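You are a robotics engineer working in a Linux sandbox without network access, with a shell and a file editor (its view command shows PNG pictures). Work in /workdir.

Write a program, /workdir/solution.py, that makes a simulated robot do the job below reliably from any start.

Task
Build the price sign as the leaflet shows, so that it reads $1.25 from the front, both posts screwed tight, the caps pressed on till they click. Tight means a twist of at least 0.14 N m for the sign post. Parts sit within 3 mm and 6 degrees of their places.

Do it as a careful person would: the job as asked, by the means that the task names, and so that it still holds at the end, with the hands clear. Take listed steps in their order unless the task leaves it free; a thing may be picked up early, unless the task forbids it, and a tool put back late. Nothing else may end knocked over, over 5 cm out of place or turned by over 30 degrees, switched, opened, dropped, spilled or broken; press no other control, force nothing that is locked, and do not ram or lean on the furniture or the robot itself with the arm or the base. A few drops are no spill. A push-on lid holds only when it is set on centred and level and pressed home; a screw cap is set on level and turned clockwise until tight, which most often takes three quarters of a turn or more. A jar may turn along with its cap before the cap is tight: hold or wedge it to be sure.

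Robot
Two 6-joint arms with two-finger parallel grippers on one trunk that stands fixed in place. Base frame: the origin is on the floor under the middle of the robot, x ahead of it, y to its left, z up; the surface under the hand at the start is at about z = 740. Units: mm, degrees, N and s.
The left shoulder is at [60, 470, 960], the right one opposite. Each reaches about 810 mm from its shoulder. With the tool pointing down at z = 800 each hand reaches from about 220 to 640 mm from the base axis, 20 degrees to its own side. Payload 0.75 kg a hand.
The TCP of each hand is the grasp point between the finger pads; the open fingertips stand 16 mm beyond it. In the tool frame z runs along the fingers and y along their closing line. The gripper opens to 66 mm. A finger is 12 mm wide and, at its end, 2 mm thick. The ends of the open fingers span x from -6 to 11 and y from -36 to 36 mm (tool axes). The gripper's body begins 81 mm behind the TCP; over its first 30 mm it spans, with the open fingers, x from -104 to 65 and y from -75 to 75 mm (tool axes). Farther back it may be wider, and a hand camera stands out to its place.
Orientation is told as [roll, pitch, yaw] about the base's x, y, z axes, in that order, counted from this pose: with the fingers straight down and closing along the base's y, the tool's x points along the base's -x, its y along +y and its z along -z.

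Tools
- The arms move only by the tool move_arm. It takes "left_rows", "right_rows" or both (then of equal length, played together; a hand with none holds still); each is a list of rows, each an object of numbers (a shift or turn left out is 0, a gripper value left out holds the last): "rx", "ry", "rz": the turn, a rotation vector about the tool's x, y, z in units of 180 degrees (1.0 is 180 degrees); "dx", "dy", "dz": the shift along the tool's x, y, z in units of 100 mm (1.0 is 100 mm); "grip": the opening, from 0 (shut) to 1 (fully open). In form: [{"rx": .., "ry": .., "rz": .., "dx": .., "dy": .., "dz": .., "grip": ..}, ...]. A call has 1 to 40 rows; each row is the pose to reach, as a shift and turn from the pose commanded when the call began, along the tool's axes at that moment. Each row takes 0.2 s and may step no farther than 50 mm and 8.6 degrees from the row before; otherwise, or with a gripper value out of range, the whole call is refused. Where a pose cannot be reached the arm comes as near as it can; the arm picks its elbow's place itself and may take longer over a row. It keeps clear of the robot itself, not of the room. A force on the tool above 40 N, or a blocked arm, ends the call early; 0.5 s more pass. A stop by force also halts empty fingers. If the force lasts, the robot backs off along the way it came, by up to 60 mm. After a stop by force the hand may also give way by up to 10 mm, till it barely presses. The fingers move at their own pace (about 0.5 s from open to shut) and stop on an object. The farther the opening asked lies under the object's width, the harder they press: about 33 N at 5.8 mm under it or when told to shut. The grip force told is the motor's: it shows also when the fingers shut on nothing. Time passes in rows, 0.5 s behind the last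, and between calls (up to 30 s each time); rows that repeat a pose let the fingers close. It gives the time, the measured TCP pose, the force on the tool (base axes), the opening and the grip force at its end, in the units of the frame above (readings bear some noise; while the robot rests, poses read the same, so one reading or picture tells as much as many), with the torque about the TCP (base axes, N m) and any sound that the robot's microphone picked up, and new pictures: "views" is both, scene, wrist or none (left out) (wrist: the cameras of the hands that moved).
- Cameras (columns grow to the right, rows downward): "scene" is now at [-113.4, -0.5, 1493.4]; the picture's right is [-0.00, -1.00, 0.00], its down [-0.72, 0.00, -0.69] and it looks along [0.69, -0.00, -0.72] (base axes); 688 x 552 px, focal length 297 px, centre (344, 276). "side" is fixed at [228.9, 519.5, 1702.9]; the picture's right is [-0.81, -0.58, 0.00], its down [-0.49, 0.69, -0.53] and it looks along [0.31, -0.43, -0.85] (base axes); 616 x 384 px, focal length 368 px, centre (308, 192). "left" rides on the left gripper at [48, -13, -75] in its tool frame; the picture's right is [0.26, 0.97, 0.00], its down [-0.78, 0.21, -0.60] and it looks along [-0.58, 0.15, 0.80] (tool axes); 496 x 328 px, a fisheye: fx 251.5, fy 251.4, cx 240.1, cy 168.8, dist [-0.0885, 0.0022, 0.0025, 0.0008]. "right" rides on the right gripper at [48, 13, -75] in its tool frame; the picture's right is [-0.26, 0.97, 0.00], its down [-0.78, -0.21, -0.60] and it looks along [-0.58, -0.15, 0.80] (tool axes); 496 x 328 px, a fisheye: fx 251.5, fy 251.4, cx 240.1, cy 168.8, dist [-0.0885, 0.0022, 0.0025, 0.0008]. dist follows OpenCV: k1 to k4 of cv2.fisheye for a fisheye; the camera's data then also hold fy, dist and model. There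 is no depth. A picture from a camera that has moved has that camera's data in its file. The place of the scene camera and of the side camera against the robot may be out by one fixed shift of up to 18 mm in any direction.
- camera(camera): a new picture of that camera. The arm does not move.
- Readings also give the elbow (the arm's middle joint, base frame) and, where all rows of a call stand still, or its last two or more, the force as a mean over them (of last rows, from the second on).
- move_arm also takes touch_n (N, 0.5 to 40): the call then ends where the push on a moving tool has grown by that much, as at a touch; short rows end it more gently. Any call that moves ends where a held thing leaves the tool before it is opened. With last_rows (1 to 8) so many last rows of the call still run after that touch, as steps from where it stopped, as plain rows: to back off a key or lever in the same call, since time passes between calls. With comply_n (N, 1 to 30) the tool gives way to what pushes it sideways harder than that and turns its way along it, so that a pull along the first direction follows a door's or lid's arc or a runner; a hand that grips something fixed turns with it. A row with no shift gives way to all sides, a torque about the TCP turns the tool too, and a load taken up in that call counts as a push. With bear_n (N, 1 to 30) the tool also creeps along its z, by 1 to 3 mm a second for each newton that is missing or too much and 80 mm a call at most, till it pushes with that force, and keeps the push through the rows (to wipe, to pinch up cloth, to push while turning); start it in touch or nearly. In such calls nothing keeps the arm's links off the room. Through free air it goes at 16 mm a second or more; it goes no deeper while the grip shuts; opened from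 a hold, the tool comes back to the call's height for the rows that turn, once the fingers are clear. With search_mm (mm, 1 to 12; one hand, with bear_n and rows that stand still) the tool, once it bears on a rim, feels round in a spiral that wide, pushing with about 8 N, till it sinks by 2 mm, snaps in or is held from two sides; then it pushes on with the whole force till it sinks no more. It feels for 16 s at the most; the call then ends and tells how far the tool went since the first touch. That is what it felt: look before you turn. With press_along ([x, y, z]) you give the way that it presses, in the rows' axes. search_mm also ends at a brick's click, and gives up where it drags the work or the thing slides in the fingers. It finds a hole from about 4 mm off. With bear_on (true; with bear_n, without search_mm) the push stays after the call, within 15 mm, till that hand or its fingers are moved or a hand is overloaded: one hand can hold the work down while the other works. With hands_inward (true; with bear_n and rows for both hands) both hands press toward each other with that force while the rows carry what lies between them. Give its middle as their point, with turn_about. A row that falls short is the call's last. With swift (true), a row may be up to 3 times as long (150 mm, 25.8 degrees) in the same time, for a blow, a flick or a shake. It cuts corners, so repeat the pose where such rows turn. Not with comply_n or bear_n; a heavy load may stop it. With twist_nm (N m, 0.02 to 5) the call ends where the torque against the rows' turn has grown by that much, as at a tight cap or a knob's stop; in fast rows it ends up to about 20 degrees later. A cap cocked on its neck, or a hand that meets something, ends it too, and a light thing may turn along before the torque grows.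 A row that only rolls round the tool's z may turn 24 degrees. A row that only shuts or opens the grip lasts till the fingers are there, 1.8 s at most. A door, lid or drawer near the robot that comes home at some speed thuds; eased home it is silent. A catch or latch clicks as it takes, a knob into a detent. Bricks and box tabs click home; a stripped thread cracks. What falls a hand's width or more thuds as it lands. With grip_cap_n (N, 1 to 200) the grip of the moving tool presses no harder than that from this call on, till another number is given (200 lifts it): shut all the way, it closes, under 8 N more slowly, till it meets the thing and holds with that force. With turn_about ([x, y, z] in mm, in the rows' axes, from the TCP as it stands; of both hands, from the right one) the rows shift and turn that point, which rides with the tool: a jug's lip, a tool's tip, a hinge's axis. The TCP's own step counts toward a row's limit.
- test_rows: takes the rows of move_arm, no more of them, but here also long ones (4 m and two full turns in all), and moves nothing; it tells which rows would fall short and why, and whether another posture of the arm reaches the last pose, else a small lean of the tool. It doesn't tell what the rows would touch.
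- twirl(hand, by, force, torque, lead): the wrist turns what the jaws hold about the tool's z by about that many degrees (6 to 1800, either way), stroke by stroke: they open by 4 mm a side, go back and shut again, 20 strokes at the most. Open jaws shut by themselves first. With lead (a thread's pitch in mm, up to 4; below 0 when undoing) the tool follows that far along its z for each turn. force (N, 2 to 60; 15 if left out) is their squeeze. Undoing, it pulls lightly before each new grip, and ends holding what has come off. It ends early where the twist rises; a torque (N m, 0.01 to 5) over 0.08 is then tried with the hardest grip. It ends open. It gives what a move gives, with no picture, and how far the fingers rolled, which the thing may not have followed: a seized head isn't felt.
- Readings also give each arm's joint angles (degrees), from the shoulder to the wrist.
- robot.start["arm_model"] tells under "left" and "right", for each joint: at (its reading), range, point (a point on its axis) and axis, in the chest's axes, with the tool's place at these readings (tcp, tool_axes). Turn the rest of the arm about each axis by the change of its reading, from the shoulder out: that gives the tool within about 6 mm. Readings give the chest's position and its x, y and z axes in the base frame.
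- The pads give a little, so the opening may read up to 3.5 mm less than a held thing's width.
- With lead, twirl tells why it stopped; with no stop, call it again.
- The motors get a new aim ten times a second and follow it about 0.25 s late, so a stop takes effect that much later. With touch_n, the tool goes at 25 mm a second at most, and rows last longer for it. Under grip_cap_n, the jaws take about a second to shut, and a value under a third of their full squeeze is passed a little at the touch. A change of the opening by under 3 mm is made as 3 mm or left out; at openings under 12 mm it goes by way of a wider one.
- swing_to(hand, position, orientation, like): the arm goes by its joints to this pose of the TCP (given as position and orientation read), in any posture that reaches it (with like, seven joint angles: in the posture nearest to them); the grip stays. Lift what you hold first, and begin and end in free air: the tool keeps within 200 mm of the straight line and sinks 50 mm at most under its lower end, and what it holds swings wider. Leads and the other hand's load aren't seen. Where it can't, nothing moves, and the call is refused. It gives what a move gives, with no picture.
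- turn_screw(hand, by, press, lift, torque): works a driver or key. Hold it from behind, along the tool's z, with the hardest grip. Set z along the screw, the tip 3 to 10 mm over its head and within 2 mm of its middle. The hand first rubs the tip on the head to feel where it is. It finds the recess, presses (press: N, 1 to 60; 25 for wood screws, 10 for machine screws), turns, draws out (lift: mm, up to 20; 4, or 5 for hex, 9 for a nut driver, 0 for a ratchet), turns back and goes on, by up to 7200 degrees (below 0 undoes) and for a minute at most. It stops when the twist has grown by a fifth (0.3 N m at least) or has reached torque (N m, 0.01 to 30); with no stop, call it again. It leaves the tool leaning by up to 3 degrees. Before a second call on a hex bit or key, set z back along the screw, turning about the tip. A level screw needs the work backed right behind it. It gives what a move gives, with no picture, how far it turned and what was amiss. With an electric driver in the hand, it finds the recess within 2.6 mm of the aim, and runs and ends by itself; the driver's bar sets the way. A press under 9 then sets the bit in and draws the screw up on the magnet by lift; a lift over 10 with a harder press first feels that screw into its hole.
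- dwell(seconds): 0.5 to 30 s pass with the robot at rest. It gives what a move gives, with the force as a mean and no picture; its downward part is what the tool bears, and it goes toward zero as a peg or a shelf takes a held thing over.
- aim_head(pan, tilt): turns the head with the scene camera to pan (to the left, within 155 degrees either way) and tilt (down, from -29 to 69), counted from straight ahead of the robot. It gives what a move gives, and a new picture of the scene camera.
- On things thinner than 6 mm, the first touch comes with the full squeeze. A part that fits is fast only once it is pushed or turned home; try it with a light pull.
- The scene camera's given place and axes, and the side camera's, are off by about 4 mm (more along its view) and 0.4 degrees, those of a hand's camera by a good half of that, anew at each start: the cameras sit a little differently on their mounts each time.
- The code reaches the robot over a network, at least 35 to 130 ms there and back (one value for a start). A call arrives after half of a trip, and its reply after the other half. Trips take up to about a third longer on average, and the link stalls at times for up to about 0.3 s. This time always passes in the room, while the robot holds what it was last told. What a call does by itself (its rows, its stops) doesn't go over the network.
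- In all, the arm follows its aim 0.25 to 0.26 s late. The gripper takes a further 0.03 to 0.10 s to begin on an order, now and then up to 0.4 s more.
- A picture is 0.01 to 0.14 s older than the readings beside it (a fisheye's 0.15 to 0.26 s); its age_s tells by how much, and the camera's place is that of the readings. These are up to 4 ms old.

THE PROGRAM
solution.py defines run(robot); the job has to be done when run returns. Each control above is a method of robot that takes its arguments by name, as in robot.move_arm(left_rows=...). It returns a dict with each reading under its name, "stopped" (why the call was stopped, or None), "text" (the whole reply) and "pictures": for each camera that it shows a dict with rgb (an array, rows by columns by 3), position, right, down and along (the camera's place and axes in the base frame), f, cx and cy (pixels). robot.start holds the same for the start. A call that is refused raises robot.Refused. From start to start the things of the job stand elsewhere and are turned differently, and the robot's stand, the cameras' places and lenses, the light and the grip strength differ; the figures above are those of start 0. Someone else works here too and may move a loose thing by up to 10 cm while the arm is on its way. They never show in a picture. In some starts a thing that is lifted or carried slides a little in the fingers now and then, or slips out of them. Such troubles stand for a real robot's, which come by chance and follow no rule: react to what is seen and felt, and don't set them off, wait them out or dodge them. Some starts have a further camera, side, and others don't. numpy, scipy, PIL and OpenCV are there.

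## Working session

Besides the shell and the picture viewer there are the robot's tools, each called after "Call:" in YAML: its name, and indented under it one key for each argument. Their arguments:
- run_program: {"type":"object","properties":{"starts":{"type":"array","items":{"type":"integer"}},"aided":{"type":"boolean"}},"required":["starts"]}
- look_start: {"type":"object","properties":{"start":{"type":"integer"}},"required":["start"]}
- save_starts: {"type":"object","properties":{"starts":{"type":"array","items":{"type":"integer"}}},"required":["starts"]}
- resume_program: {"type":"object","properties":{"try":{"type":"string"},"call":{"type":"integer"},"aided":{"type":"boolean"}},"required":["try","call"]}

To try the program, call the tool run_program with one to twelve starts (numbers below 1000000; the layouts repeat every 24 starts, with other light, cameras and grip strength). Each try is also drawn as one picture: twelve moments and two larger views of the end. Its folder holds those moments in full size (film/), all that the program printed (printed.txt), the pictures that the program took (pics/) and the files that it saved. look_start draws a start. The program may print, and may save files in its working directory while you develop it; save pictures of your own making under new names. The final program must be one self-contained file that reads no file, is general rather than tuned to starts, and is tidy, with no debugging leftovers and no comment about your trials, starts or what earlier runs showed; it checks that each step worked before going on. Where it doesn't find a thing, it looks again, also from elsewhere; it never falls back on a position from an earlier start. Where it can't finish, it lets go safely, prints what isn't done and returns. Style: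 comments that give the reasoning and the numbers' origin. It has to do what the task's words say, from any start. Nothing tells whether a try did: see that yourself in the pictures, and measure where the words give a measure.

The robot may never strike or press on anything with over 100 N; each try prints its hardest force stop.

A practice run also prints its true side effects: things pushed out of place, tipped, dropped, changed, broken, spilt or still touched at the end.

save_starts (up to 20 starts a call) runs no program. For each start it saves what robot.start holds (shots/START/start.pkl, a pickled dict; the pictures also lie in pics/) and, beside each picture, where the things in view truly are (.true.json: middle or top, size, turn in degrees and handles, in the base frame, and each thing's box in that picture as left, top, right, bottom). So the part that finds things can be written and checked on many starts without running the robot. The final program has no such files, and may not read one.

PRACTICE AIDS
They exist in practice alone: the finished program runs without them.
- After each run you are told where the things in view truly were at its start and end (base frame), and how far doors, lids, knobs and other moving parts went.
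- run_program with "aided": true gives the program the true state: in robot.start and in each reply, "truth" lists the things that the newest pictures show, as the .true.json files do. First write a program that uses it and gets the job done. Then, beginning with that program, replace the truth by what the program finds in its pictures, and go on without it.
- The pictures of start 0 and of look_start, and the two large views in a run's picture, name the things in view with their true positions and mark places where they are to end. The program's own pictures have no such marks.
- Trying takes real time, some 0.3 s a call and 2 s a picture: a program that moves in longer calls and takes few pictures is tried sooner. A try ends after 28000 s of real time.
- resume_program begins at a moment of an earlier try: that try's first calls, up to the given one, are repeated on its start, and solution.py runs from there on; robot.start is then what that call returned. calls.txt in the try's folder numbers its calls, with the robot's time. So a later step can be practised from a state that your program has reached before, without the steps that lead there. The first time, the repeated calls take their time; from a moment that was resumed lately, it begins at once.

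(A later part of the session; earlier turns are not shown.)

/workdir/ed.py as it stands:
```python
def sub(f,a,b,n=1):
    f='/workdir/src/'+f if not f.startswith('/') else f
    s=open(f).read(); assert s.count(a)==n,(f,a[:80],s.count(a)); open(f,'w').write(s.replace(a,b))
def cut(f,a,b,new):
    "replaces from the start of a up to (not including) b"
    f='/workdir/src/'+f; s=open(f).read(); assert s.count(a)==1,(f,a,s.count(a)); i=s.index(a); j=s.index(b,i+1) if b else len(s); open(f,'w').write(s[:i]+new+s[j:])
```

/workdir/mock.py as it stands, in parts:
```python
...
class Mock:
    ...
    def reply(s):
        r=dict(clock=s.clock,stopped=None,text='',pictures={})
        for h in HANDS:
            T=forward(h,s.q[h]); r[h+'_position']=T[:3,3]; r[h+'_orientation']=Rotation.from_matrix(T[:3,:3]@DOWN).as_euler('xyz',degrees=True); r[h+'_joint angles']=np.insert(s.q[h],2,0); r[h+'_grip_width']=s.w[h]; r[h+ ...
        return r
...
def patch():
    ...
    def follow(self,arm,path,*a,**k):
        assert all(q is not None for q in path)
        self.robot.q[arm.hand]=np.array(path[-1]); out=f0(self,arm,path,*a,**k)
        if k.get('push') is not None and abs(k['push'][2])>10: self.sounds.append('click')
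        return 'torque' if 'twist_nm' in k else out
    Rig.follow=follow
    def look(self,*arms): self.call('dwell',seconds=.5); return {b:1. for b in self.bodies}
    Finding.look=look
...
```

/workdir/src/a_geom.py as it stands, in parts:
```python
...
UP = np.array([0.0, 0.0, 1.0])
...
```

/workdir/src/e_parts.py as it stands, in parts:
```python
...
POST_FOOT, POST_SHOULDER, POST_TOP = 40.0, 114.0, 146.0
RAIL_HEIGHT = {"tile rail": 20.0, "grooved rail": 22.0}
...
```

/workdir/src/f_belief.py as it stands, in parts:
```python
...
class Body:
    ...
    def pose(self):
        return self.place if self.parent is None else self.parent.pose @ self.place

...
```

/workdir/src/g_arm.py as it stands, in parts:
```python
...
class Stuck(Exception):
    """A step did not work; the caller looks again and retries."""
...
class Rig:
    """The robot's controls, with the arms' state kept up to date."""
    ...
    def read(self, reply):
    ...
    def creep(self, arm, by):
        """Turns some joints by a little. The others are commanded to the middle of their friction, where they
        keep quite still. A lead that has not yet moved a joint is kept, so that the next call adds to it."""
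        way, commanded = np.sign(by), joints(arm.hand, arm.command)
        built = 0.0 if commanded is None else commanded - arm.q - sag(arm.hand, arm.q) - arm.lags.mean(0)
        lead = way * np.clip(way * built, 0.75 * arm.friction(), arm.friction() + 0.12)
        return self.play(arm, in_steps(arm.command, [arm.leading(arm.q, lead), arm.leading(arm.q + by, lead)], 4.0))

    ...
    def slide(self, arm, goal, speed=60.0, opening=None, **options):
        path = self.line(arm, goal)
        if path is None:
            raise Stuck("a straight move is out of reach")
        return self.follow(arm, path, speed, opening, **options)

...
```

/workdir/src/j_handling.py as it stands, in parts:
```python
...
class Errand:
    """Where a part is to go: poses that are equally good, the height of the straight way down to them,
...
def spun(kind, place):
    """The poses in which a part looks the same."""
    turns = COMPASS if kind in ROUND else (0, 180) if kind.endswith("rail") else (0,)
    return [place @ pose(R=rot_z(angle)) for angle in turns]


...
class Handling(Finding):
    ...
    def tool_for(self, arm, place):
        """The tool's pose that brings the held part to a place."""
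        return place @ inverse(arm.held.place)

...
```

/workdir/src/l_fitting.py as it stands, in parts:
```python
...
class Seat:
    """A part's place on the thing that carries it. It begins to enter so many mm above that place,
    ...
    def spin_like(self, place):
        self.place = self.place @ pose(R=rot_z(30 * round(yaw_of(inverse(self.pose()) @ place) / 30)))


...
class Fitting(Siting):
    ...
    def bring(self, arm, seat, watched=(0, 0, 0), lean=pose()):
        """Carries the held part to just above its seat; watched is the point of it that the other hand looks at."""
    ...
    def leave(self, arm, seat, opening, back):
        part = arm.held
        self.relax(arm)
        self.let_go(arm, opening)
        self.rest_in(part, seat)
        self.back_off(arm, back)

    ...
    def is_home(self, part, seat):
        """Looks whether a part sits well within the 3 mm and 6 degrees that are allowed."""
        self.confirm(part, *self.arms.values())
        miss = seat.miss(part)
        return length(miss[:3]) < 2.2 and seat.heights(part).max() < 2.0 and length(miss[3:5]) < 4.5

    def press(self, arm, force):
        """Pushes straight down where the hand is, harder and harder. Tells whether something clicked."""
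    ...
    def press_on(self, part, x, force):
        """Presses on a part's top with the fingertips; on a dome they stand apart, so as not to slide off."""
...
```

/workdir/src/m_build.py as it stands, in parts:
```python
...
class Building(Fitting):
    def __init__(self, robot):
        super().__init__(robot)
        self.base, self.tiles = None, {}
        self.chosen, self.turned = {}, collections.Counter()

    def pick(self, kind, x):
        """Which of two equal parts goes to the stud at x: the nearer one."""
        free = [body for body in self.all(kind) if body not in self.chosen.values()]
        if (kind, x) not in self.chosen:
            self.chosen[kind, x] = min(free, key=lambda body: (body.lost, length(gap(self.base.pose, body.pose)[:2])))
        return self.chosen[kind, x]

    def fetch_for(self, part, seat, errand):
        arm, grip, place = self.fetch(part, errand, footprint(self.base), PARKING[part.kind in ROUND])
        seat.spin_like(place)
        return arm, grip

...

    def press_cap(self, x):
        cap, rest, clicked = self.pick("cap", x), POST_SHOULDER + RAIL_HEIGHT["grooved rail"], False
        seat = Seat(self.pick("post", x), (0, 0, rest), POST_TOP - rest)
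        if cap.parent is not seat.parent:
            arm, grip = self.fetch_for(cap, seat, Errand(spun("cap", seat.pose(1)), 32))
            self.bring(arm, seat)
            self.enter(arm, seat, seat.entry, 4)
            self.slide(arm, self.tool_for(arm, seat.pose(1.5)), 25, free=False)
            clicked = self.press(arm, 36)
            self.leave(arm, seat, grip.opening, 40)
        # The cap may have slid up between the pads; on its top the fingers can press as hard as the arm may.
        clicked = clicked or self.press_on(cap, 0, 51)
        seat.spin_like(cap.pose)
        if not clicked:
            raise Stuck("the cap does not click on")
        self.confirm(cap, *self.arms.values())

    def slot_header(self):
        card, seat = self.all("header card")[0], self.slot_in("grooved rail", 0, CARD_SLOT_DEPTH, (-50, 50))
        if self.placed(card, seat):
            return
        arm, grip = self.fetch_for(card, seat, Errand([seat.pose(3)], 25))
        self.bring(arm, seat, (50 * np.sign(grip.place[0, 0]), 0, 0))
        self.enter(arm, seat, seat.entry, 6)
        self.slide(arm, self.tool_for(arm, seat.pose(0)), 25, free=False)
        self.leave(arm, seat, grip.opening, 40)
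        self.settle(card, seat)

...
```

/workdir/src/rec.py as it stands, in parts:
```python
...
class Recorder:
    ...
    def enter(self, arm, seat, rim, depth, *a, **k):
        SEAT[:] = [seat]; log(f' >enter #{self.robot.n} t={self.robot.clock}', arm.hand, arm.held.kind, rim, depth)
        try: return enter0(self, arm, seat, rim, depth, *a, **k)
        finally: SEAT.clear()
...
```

```bash
cd /workdir && python - <<'E'
from ed import sub, cut
cut('m_build.py','    def press_cap(','    def slot_header','''    def press_cap(self, x):
        cap, rest = self.pick("cap", x), POST_SHOULDER + RAIL_HEIGHT["grooved rail"]
        seat = Seat(self.pick("post", x), (0, 0, rest), POST_TOP - rest)
        if cap.parent is not seat.parent:
            arm, grip = self.fetch_for(cap, seat, Errand(spun("cap", seat.pose(1)), 32))
            self.bring(arm, seat)
            self.enter(arm, seat, seat.entry, 4)
            clicks = self.clicks
            self.slide(arm, self.tool_for(arm, seat.pose(1.5)), 25, free=False)
            self.press(arm, 36)
            self.snapped[cap] = self.clicks > clicks
            self.leave(arm, seat, grip.opening, 40)
        # The cap may have slid up between the pads; on its top the fingers can press as hard as the arm may.
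        for _ in range(2):
            self.snapped[cap] = self.snapped[cap] or self.press_on(cap, 0, 51)
        # One that is down after these pushes has clicked unheard.
        seat.spin_like(cap.pose)
        if not self.is_home(cap, seat) and not self.snapped[cap]:
            raise Stuck("the cap does not click on")

''')
sub('m_build.py','self.chosen, self.turned = {}, collections.Counter()','self.chosen, self.turned, self.snapped = {}, collections.Counter(), {}')
s=open('mock.py').read()
s=s.replace("self.sounds.append('click')","self.clicks+=1").replace("r[h+'_torque']=np.zeros(3)","r[h+'_torque']=UP*.3")
s=s.replace("    def look(self,*arms)","    c0=Rig.creep\n    def creep(self,arm,by): self.robot.q[arm.hand]=arm.q+by; return c0(self,arm,by)\n    Rig.creep=creep\n    def look(self,*arms)")
open('mock.py','w').write(s)
E
cat mockall.sh; timeout 550 python mock.py 0 1
```

```text
(python mock.py $1 0 1 2 3 4 5 6 7 8 9 10 11 > /tmp/a.txt 2>&1 & python mock.py $1 12 13 14 15 16 17 18 19 20 21 22 23 > /tmp/b.txt 2>&1; wait; cat /tmp/a.txt /tmp/b.txt | sed -E 's/(pot:l0 )+/P /; s/(tie:r[0-9]+ |poe:r[0-9]+ )+/T /; s/pot:l45 //g' | cut -c1-250 > /tmp/c.txt; grep -c -v STUCK /tmp/c.txt; grep -E "STUCK|Error" /tmp/c.txt)
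0 cpu 22 t=425 til:l0 std:l0 std:l0 pot:l0 pot:l0 pot:l0 pot:l0 pot:l0 pot:l0 pot:l0 pot:l0 pot:l0 pot:l0 pot:l0 pot:l0 pot:l0 pot:l0 pot:l0 pot:l0 pot:l0 pot:l0 pot:l45 pot:l45 pot:l45 pot:l0 STUCK tightening the right post: the post does not get tight 
1 cpu 26 t=450 pot:l0 std:l35 std:l20 std:l0 pot:l0 pot:l0 pot:l0 pot:l0 pot:l0 pot:l0 pot:l0 pot:l0 pot:l0 pot:l0 pot:l0 pot:l0 pot:l0 pot:l0 pot:l0 pot:l0 pot:l0 pot:l0 pot:l45 pot:l45 pot:l45 pot:l0 STUCK tightening the right post: the post does not get tight 
```

```bash
cd /workdir && wc -l src/*.py && cat mock.py
```

```text
   164 src/a_geom.py
   173 src/b_shapes.py
   191 src/c_view.py
    58 src/d_hand.py
    97 src/e_parts.py
    77 src/explib.py
   147 src/f_belief.py
   242 src/g_arm.py
   200 src/h_room.py
   351 src/i_finding.py
   305 src/j_handling.py
   208 src/k_site.py
   207 src/l_fitting.py
   234 src/m_build.py
    89 src/n_job.py
   146 src/rec.py
  2889 total
# offline kinematic mock: python mock.py 'code using R' layouts...
from dev import *; exec(source()); from lay import things; import traceback
KINDS = {'sign base': 'base', 'sign post': 'post', 'post cap': 'cap', 'tile rail': 'tile rail', 'grooved rail': 'grooved rail'}
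class Mock:
    class Refused(Exception): pass
    def __init__(s):
        s.cmd={h:forward(h,REST[h]+sag(h,REST[h])) for h in HANDS}; s.q={h:REST[h].copy() for h in HANDS}; s.w={h:66. for h in HANDS}; s.clock=0; s.n=0; s.strain={h:0 for h in HANDS}; s.start=s.reply()
    def reply(s):
        r=dict(clock=s.clock,stopped=None,text='',pictures={})
        for h in HANDS:
            T=forward(h,s.q[h]); r[h+'_position']=T[:3,3]; r[h+'_orientation']=Rotation.from_matrix(T[:3,:3]@DOWN).as_euler('xyz',degrees=True); r[h+'_joint angles']=np.insert(s.q[h],2,0); r[h+'_grip_width']=s.w[h]; r[h+'_contact_force']=np.zeros(3); r[h+'_torque']=UP*.3
        return r
    def move_arm(s,**k):
        s.n+=1
        for h in HANDS:
            rows=k.get(h+'_rows')
            if rows:
                assert len(rows)<=40; prev=pose(); s.clock+=.2*len(rows)+.6
                for w in rows:
                    T=nudge(np.array([w[k] for k in("dx","dy","dz","rx","ry","rz")])*sigmas(100.,180.)); g=gap(prev,T); prev=T
                    assert length(g[:3])<=50 and (length(g[3:])<=8.6 or length(g[:5])<.01 and abs(g[5])<=24),g
                    if 'grip' in w: s.w[h]=w['grip']*66
                s.cmd[h]=s.cmd[h]@T
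        return s.reply()
    def dwell(s,seconds): s.n+=1; s.clock+=seconds+.4; return s.reply()
def patch():
    f0=Rig.follow
    def follow(self,arm,path,*a,**k):
        assert all(q is not None for q in path)
        self.robot.q[arm.hand]=np.array(path[-1]); out=f0(self,arm,path,*a,**k)
        if k.get('push') is not None and abs(k['push'][2])>10: self.clicks+=1
        return 'torque' if 'twist_nm' in k else out
    Rig.follow=follow
    c0=Rig.creep
    def creep(self,arm,by): self.robot.q[arm.hand]=arm.q+by; return c0(self,arm,by)
    Rig.creep=creep
    def look(self,*arms): self.call('dwell',seconds=.5); return {b:1. for b in self.bodies}
    Finding.look=look
    def clasp(self,arm,grip,what): self.grip(arm,grip.width); V and print('   %s takes %s yaw %d pitch %d at %s t=%d'%(arm.hand,what,grip.yaw,grip.pitch,grip.point,self.robot.clock)); LOG.append(what[:2]+what[-1]+':'+arm.hand[0]+str(grip.pitch)+('/%d'%gap(grip.place,grip.approach)[3].round() if 'card' in what else ''))
    Handling.clasp=clasp
    r0=Building.roll
    def roll(self,arm,to,**k):
        r0(self,arm,to,**k); self.robot.q[arm.hand][5]=to; self.read(self.robot.reply()); return 'torque' if k else None
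    Building.roll=roll
V=False; LOG=[]
def world(s,cls,seed=0):
    R=cls(Mock()); rng=np.random.default_rng(seed+s)
    for a in R.arms.values():
        a.command=R.robot.cmd[a.hand]
        if seed: a.errors[:]=rng.normal(size=len(ARM_SIGMAS))*ARM_SIGMAS; a.refresh()
    for t in things(s):
        x,y,_=t['centre']; n=t['name']
        if n in KINDS: R.add(KINDS[n],standing(x,y,t['yaw']),np.zeros(6))
        if n=='five tile':
            rack=R.add('rack',standing(588,y-78,-90),np.zeros(6))
            for (k,p),sign in zip(CONTENTS['rack'],'53$.271'): R.tiles[sign]=R.add(k,pose(p),np.zeros(6),rack)
        if n=='red header card':
            st=R.add('stand',standing(638,y,-90),np.zeros(6)); R.add('header card',pose((0,22,4.5)),np.zeros(6),st); R.add('foot card',pose((0,-22,4.5)),np.zeros(6),st)
    for b in R.bodies: b.checked=True
    R.base=R.all('base')[0]
    return R
if __name__=='__main__':
    patch(); V='-v' in sys.argv; cls=Job if 'Job' in globals() else Building; seed=int(next((a[2:] for a in sys.argv if a.startswith('-s')),0))
    for s in [int(a) for a in sys.argv[1:] if a[0]!='-'] or range(24):
        R=world(s,cls,seed); t=time.process_time(); LOG.clear(); err=''
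        try:
            for name,step in list(R.steps())[1:]: step()
            R.finish()
        except Stuck as e: err='STUCK '+name+': '+str(e)+' '+' '.join(f.name for f in traceback.extract_tb(e.__traceback__)[2:])
        print(s,'cpu %.0f'%(time.process_time()-t),'t=%d'%R.robot.clock,' '.join(LOG),err,flush=True)
```

```bash
cd /workdir && cat src/m_build.py src/n_job.py
```

```text
# ---------------------------------------------------------------------------
# The leaflet's steps. Each can be called again after a mishap and goes on from what has been done.
# ---------------------------------------------------------------------------

POST_SEAT, POST_LOOSE = 16.2, 5.1  # the foot's height when screwed down, and how much higher it stands before
TILE_SLOT_DEPTH, CARD_SLOT_DEPTH = 14.0, 11.0
ROLL_FROM, ROLL_TO = 160.0, -164.0  # the left wrist's range for a clockwise stroke
THREAD = 1440.0  # degrees from the first turn to the seat
TIGHT = 0.23  # N m; with the joints' friction a loose post reads up to 0.21, a tight one 0.27 and more
PARKING = {True: (380, 400), False: (300, -20)}  # where round and other things are set down within reach


class Building(Fitting):
    def __init__(self, robot):
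        super().__init__(robot)
        self.base, self.tiles = None, {}
        self.chosen, self.turned, self.snapped = {}, collections.Counter(), {}

    def pick(self, kind, x):
        """Which of two equal parts goes to the stud at x: the nearer one."""
        free = [body for body in self.all(kind) if body not in self.chosen.values()]
        if (kind, x) not in self.chosen:
            self.chosen[kind, x] = min(free, key=lambda body: (body.lost, length(gap(self.base.pose, body.pose)[:2])))
        return self.chosen[kind, x]

    def fetch_for(self, part, seat, errand):
        arm, grip, place = self.fetch(part, errand, footprint(self.base), PARKING[part.kind in ROUND])
        seat.spin_like(place)
        return arm, grip

    def roll(self, arm, to, **options):
        """Rolls the wrist alone to a joint angle."""
        by = ROLL_SIGN[arm.hand] * (to - arm.q[5])
        count = int(abs(by) / 22) + 1
        return self.play(arm, [arm.command @ pose(R=rot_z(by * (i + 1) / count)) for i in range(count)], **options)

    def wind_back(self, arm, seat, hold):
        """Spins a post's seat, so that a tool at hold on the post has a whole stroke ahead of it."""
        q = arm.aim(seat.pose(POST_LOOSE) @ hold)
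        if q is None:
            raise Stuck("the stud is out of reach")
        seat.place = seat.place @ pose(R=rot_z(-ROLL_SIGN[arm.hand] * (ROLL_FROM - q[5])))

    def post_seat(self, x):
        return Seat(self.base, (x, STUD_Y, POST_SEAT), STUD_TOP - POST_SEAT)

    def mount_post(self, x):
        post, seat, arm, grip = self.pick("post", x), self.post_seat(x), self.left, GRIPS["post"][0]
        if post.parent is self.base:
            self.wind_back(arm, seat, grip.place)
            post.place = pose(post.place[:3, 3], seat.place[:3, :3])
            self.close_in(arm, post, grip)
        else:
            errand = Errand(spun("post", seat.pose(POST_LOOSE)), 35, ("left",), lambda grip: grip.pitch == 0)
            arm, grip = self.fetch_for(post, seat, errand)
            self.wind_back(arm, seat, inverse(post.place))
            self.bring(arm, seat)
            self.enter(arm, seat, seat.entry, 5)
            self.slide(arm, self.tool_for(arm, seat.pose(POST_LOOSE - 1)), 25, free=False)
            self.turned[post] = 0
        self.screw_down(arm, post, seat, grip)

    def screw_down(self, arm, post, seat, grip):
        """Strokes of the wrist, until the twist rises where the thread should end, and at once again in a new grip."""
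        stops = 0
        for _ in range(16):
            if arm.held is None:
                self.clasp(arm, grip, "post")
                arm.held, arm.hold = post, grip
                self.belief.attach(post, arm)
            # A post that is off the wrist's axis would be levered; it is taken anew instead.
            if length(post.place[:2, 2]) < np.radians(2.0) and length(carry(post.place, UP * 50)[:2]) < 2.5:
                start, stopped = arm.q[5], self.roll(arm, ROLL_TO, twist_nm=0.1)
                stroke = (start - arm.q[5]) * (1 if self.holds(arm) else 0.5)  # it may have rolled out of the pads
                self.turned[post] += stroke
                stops = (stops if stroke < 90 else 0) + 1 if self.holds(arm) and "torque" in (stopped or "") else 0
            self.relax(arm)
            height = np.clip(seat.miss(post)[2], 0, POST_LOOSE)
            self.let_go(arm, grip.opening)
            self.belief.put(post, self.base, seat.place @ pose(UP * height), sigmas((0.25, 0.25, 1.0), (0.3, 0.3, 0)))
            self.belief.loosen(self.base, on_table(self.base, 0.4, 0.2))
            if stops >= (2 if self.turned[post] > THREAD - 300 else 4) or self.turned[post] > 2 * THREAD:
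                break
            self.roll(arm, ROLL_FROM)
            self.confirm(post, arm, self.other(arm))
            self.steer(arm, post.pose @ grip.place, 1.0, 1.0)
        self.back_off(arm, 80)  # if it is not down, the tightening will tell

    def tighten(self, x):
        """The pads slip on the post's middle at about the twist that is asked; on its foot they bear twice that."""
        post = self.pick("post", x)
        for _ in range(3):
            arm, grip = self.foot_grip(post)
            self.close_in(arm, post, grip)
            hold = inverse(post.pose) @ arm.pose

            def sweep(*angles):
                return [arm.aim(post.pose @ pose(R=rot_z(-angle)) @ hold) for angle in angles]

            self.clasp(arm, grip, "post's foot")
            self.follow(arm, sweep(*range(4, 29, 4)), 50, free=False)
            tight = self.reply[arm.hand + "_torque"][2] > TIGHT and arm.opening > grip.width - 5
            self.relax(arm)
            self.grip(arm, grip.opening)
            self.belief.loosen(self.base, on_table(self.base, 3.0, 1.5))
            self.back_off(arm, 65)
            self.confirm(post, arm)
            if tight and post.place[2, 3] < POST_SEAT + 2:
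                self.belief.pin(post, self.post_seat(x).place, sigmas(0.2, (0.1, 0.1, 0)))
                return
        self.mount_post(x)
        raise Stuck("the post does not get tight")

    def foot_grip(self, post):
        options = []
        for arm, yaw, pitch in itertools.product(self.arms.values(), range(0, 360, 15), (45, 52, 59)):
            grip = Grip((0, 0, 24), yaw, pitch, 3, 26, 22, 0)
            tools = [post.pose @ pose(R=rot_z(-angle)) @ grip.place for angle in (0, 15, 30)]
            ease = self.ease(arm, tools, self.obstacles(arm, [post], other_arm=False), grip.opening)
            if ease is not None and self.ease_of_taking(arm, post, post.pose, grip) is not None:
                options.append((ease - abs(arm.aim(tools[1], 1)[3]) / 40, arm, grip))
        if not options:
            raise Stuck("no hand reaches the post's foot")
        return max(options, key=lambda option: option[0])[1:]

    def rail_task(self, kind):
        rest = POST_FOOT if kind == "tile rail" else POST_SHOULDER
        seat = Seat(self.base, (0, STUD_Y, POST_SEAT + rest), POST_TOP - rest, (-STUD_X, STUD_X))
        return seat, Errand(spun(kind, seat.pose()), seat.entry + 22, suits=lambda grip: abs(grip.point[0]) <= 20)

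    def gather_rail(self, kind):
        """Brings a far rail within reach while there is still room to move it."""
        rail, errand = self.all(kind)[0], self.rail_task(kind)[1]
        for _ in range(2):
            if isinstance(rail.parent, Arm) or self.plan(rail, errand) is None:
                self.relocate(rail, footprint(self.base), PARKING[False], errand)

    def placed(self, part, seat):
        """Whether a part that an earlier try has left in its seat is home; if not, it is taken out again."""
        if part.parent is not seat.parent:
            return False
        seat.spin_like(part.pose)
        self.peer(seat.pose()[:3, 3], [])
        return self.is_home(part, seat)

    def hang_rail(self, kind):
        rail, (seat, errand) = self.all(kind)[0], self.rail_task(kind)
        if self.placed(rail, seat):
            return
        arm, grip = self.fetch_for(rail, seat, errand)
        # The holding hand's camera sees the end that lies ahead of it; the other hand watches the end behind.
        self.bring(arm, seat, (STUD_X * np.sign(grip.place[0, 0]), 0, 0))
        self.enter(arm, seat, seat.entry, 5)
        if kind == "tile rail":
            shoulder = POST_SHOULDER - POST_FOOT
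            self.slide(arm, self.tool_for(arm, seat.pose(shoulder + HOVER)), 40, free=False)
            self.enter(arm, seat, shoulder, 5)
        self.slide(arm, self.tool_for(arm, seat.pose(-1.5)), 40, free=False)
        self.leave(arm, seat, grip.opening, 45)
        self.settle(rail, seat)
        self.belief.pin(rail, seat.place, sigmas((0.4, 0.4, 0.2), (0.3, 0.1, 0.2)))

    def slot_in(self, kind, x, depth, ends=(0.0,)):
        """A seat in a rail that faces the front, whichever way round the rail hangs."""
        rail = self.all(kind)[0]
        seat = Seat(rail, (x, 0, RAIL_HEIGHT[kind] - depth), depth, ends)
        seat.place = pose(R=rot_z(180 * round(yaw_of(rail.place) / 180))) @ seat.place
        return seat

    def slot_tile(self, sign, x):
        tile, seat = self.tiles[sign], self.slot_in("tile rail", x, TILE_SLOT_DEPTH)
        if self.placed(tile, seat):
            return
        arm, grip = self.fetch_for(tile, seat, Errand([seat.pose(seat.entry + 8)], 15, ("right",), play=0))
        # The slot is only 1 mm longer than the tile. So a corner goes in first, well short of the slot's end,
        # and is then shoved against that end. The lean also keeps the tile off its neighbour on the way down.
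        lean = pose((-1.2, 0, 0), rot_y(4))
        self.bring(arm, seat, lean=lean)
        self.enter(arm, seat, seat.entry, 6, lean, shove=5)
        self.leave(arm, seat, grip.width + 4, 35)
        self.settle(tile, seat)

    def press_cap(self, x):
        cap, rest = self.pick("cap", x), POST_SHOULDER + RAIL_HEIGHT["grooved rail"]
        seat = Seat(self.pick("post", x), (0, 0, rest), POST_TOP - rest)
        if cap.parent is not seat.parent:
            arm, grip = self.fetch_for(cap, seat, Errand(spun("cap", seat.pose(1)), 32))
            self.bring(arm, seat)
            self.enter(arm, seat, seat.entry, 4)
            clicks = self.clicks
            self.slide(arm, self.tool_for(arm, seat.pose(1.5)), 25, free=False)
            self.press(arm, 36)
            self.snapped[cap] = self.clicks > clicks
            self.leave(arm, seat, grip.opening, 40)
        # The cap may have slid up between the pads; on its top the fingers can press as hard as the arm may.
        for _ in range(2):
            self.snapped[cap] = self.snapped[cap] or self.press_on(cap, 0, 51)
        # One that is down after these pushes has clicked unheard.
        seat.spin_like(cap.pose)
        if not self.is_home(cap, seat) and not self.snapped[cap]:
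            raise Stuck("the cap does not click on")

    def slot_header(self):
        card, seat = self.all("header card")[0], self.slot_in("grooved rail", 0, CARD_SLOT_DEPTH, (-50, 50))
        if self.placed(card, seat):
            return
        arm, grip = self.fetch_for(card, seat, Errand([seat.pose(3)], 25))
        self.bring(arm, seat, (50 * np.sign(grip.place[0, 0]), 0, 0))
        self.enter(arm, seat, seat.entry, 6)
        self.slide(arm, self.tool_for(arm, seat.pose(0)), 25, free=False)
        self.leave(arm, seat, grip.opening, 40)
        self.settle(card, seat)

    def slot_foot_card(self):
        """Upright over this slot the gripper's bar would meet the header. So the card goes in leaning forward,
        as far as the slot's mouth lets it; then the front finger tips it up, and it drops."""
        card, lean, depth = self.all("foot card")[0], pose(R=rot_x(18.5)), 3.5
        seat = Seat(self.base, (0, FOOT_SLOT_Y, BASE_TOP - CARD_SLOT_DEPTH), CARD_SLOT_DEPTH)
        if self.placed(card, seat):
            return
        arm, grip = self.fetch_for(card, seat, Errand([seat.pose(seat.entry - depth) @ lean], 25))
        self.bring(arm, seat, lean=lean)
        self.enter(arm, seat, seat.entry, depth, lean)
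        # Opened to 13 mm and leaning by 26 degrees, the front tip pushes 1 mm past upright and the rear finger is clear.
        tips = carry(inverse(card.place), (PAD_MIDDLE, 0, FINGERTIP))[2]
        tipped = self.tool_for(arm, seat.pose(seat.entry - 2.5) @ pose((0, 4.8, tips), rot_x(26)) @ pose(-tips * UP))
        arm.held = None
        self.rest_in(card, seat)
        self.slide(arm, tipped, 20, 13, free=False)
        self.back_off(arm, 40)
        self.grip(arm, FULL_OPENING)
        self.settle(card, seat)


# ---------------------------------------------------------------------------
# The job: the steps in the leaflet's order, each tried again after a mishap.
# ---------------------------------------------------------------------------

KIT = ("rack", "stand", "base", "tile rail", "grooved rail", "cap", "cap", "post", "post")
TRIES = 6


class Job(Building):
    def steps(self):
        yield "finding the parts", self.survey
        yield "bringing the base within reach", lambda: self.place_base(self.base)
        for side, x in (("right", STUD_X), ("left", -STUD_X)):
            yield "screwing on the %s post" % side, functools.partial(self.mount_post, x)
        for side, x in (("right", STUD_X), ("left", -STUD_X)):
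            yield "tightening the %s post" % side, functools.partial(self.tighten, x)
        yield "the tile rail", functools.partial(self.hang_rail, "tile rail")
        yield "bringing the grooved rail within reach", functools.partial(self.gather_rail, "grooved rail")
        for sign, x in zip(PRICE, SLOT_X):
            yield "the tile '%s'" % sign, functools.partial(self.slot_tile, sign, x)
        yield "the grooved rail", functools.partial(self.hang_rail, "grooved rail")
        for side, x in (("right", STUD_X), ("left", -STUD_X)):
            yield "the %s cap" % side, functools.partial(self.press_cap, x)
        yield "the header card", self.slot_header
        yield "the foot card", self.slot_foot_card

    def survey(self):
        if self.base is None:
            for arm in self.arms.values():
                self.swing(arm, REST[arm.hand])
                self.calibrate_camera(arm)
            self.call("aim_head", pan=0, tilt=48)
            for kind in KIT:
                self.expect(kind)
            self.base = self.all("base")[0]
        self.find(24)
        lost = sorted({body.kind for body in self.bodies if body.lost})
        if lost:
            raise Stuck("not found: " + ", ".join(lost))
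        self.tiles = self.read_tiles(self.all("rack")[0])

    def get_clear(self):
        """After a mishap: notes what has slipped out, and takes both hands away from what they were at."""
        for arm in self.arms.values():
            if arm.held is not None and not self.holds(arm):
                part, arm.held = arm.held, None
                self.belief.attach(part, None)
                part.lost = True
            if arm.held is not None:
                self.lift(arm)
            elif self.room(arm, arm.q, self.obstacles(arm, other_arm=False), 15) < 15:
                self.back_off(arm, 60)

    def attempt(self, name, step):
        for tries in range(TRIES):
            try:
                if tries:
                    self.get_clear()
                    self.look(*self.arms.values())
                if self.base is not None:
                    self.views = self.views if tries else []
                    self.find(14 if tries else 5)
                step()
                return True
            except (Stuck, self.robot.Refused) as trouble:
                print("%s: %s" % (name, trouble))
        return False

    def finish(self):
        """Sets down what is still held and takes the hands clear."""
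        for arm in self.arms.values():
            try:
                self.get_clear()
                if arm.held is not None:
                    self.relocate(arm.held, footprint(self.base), PARKING[False])
                self.withdraw(arm)
            except (Stuck, self.robot.Refused) as trouble:
                print("while clearing the hands: %s" % trouble)

    def work(self):
        steps = list(self.steps())
        while steps and self.attempt(*steps[0]):
            steps.pop(0)
        self.finish()
        print("Not done: " + ", ".join(name for name, _ in steps) if steps else "The sign is built and reads " + PRICE)


def run(robot):
    Job(robot).work()
```

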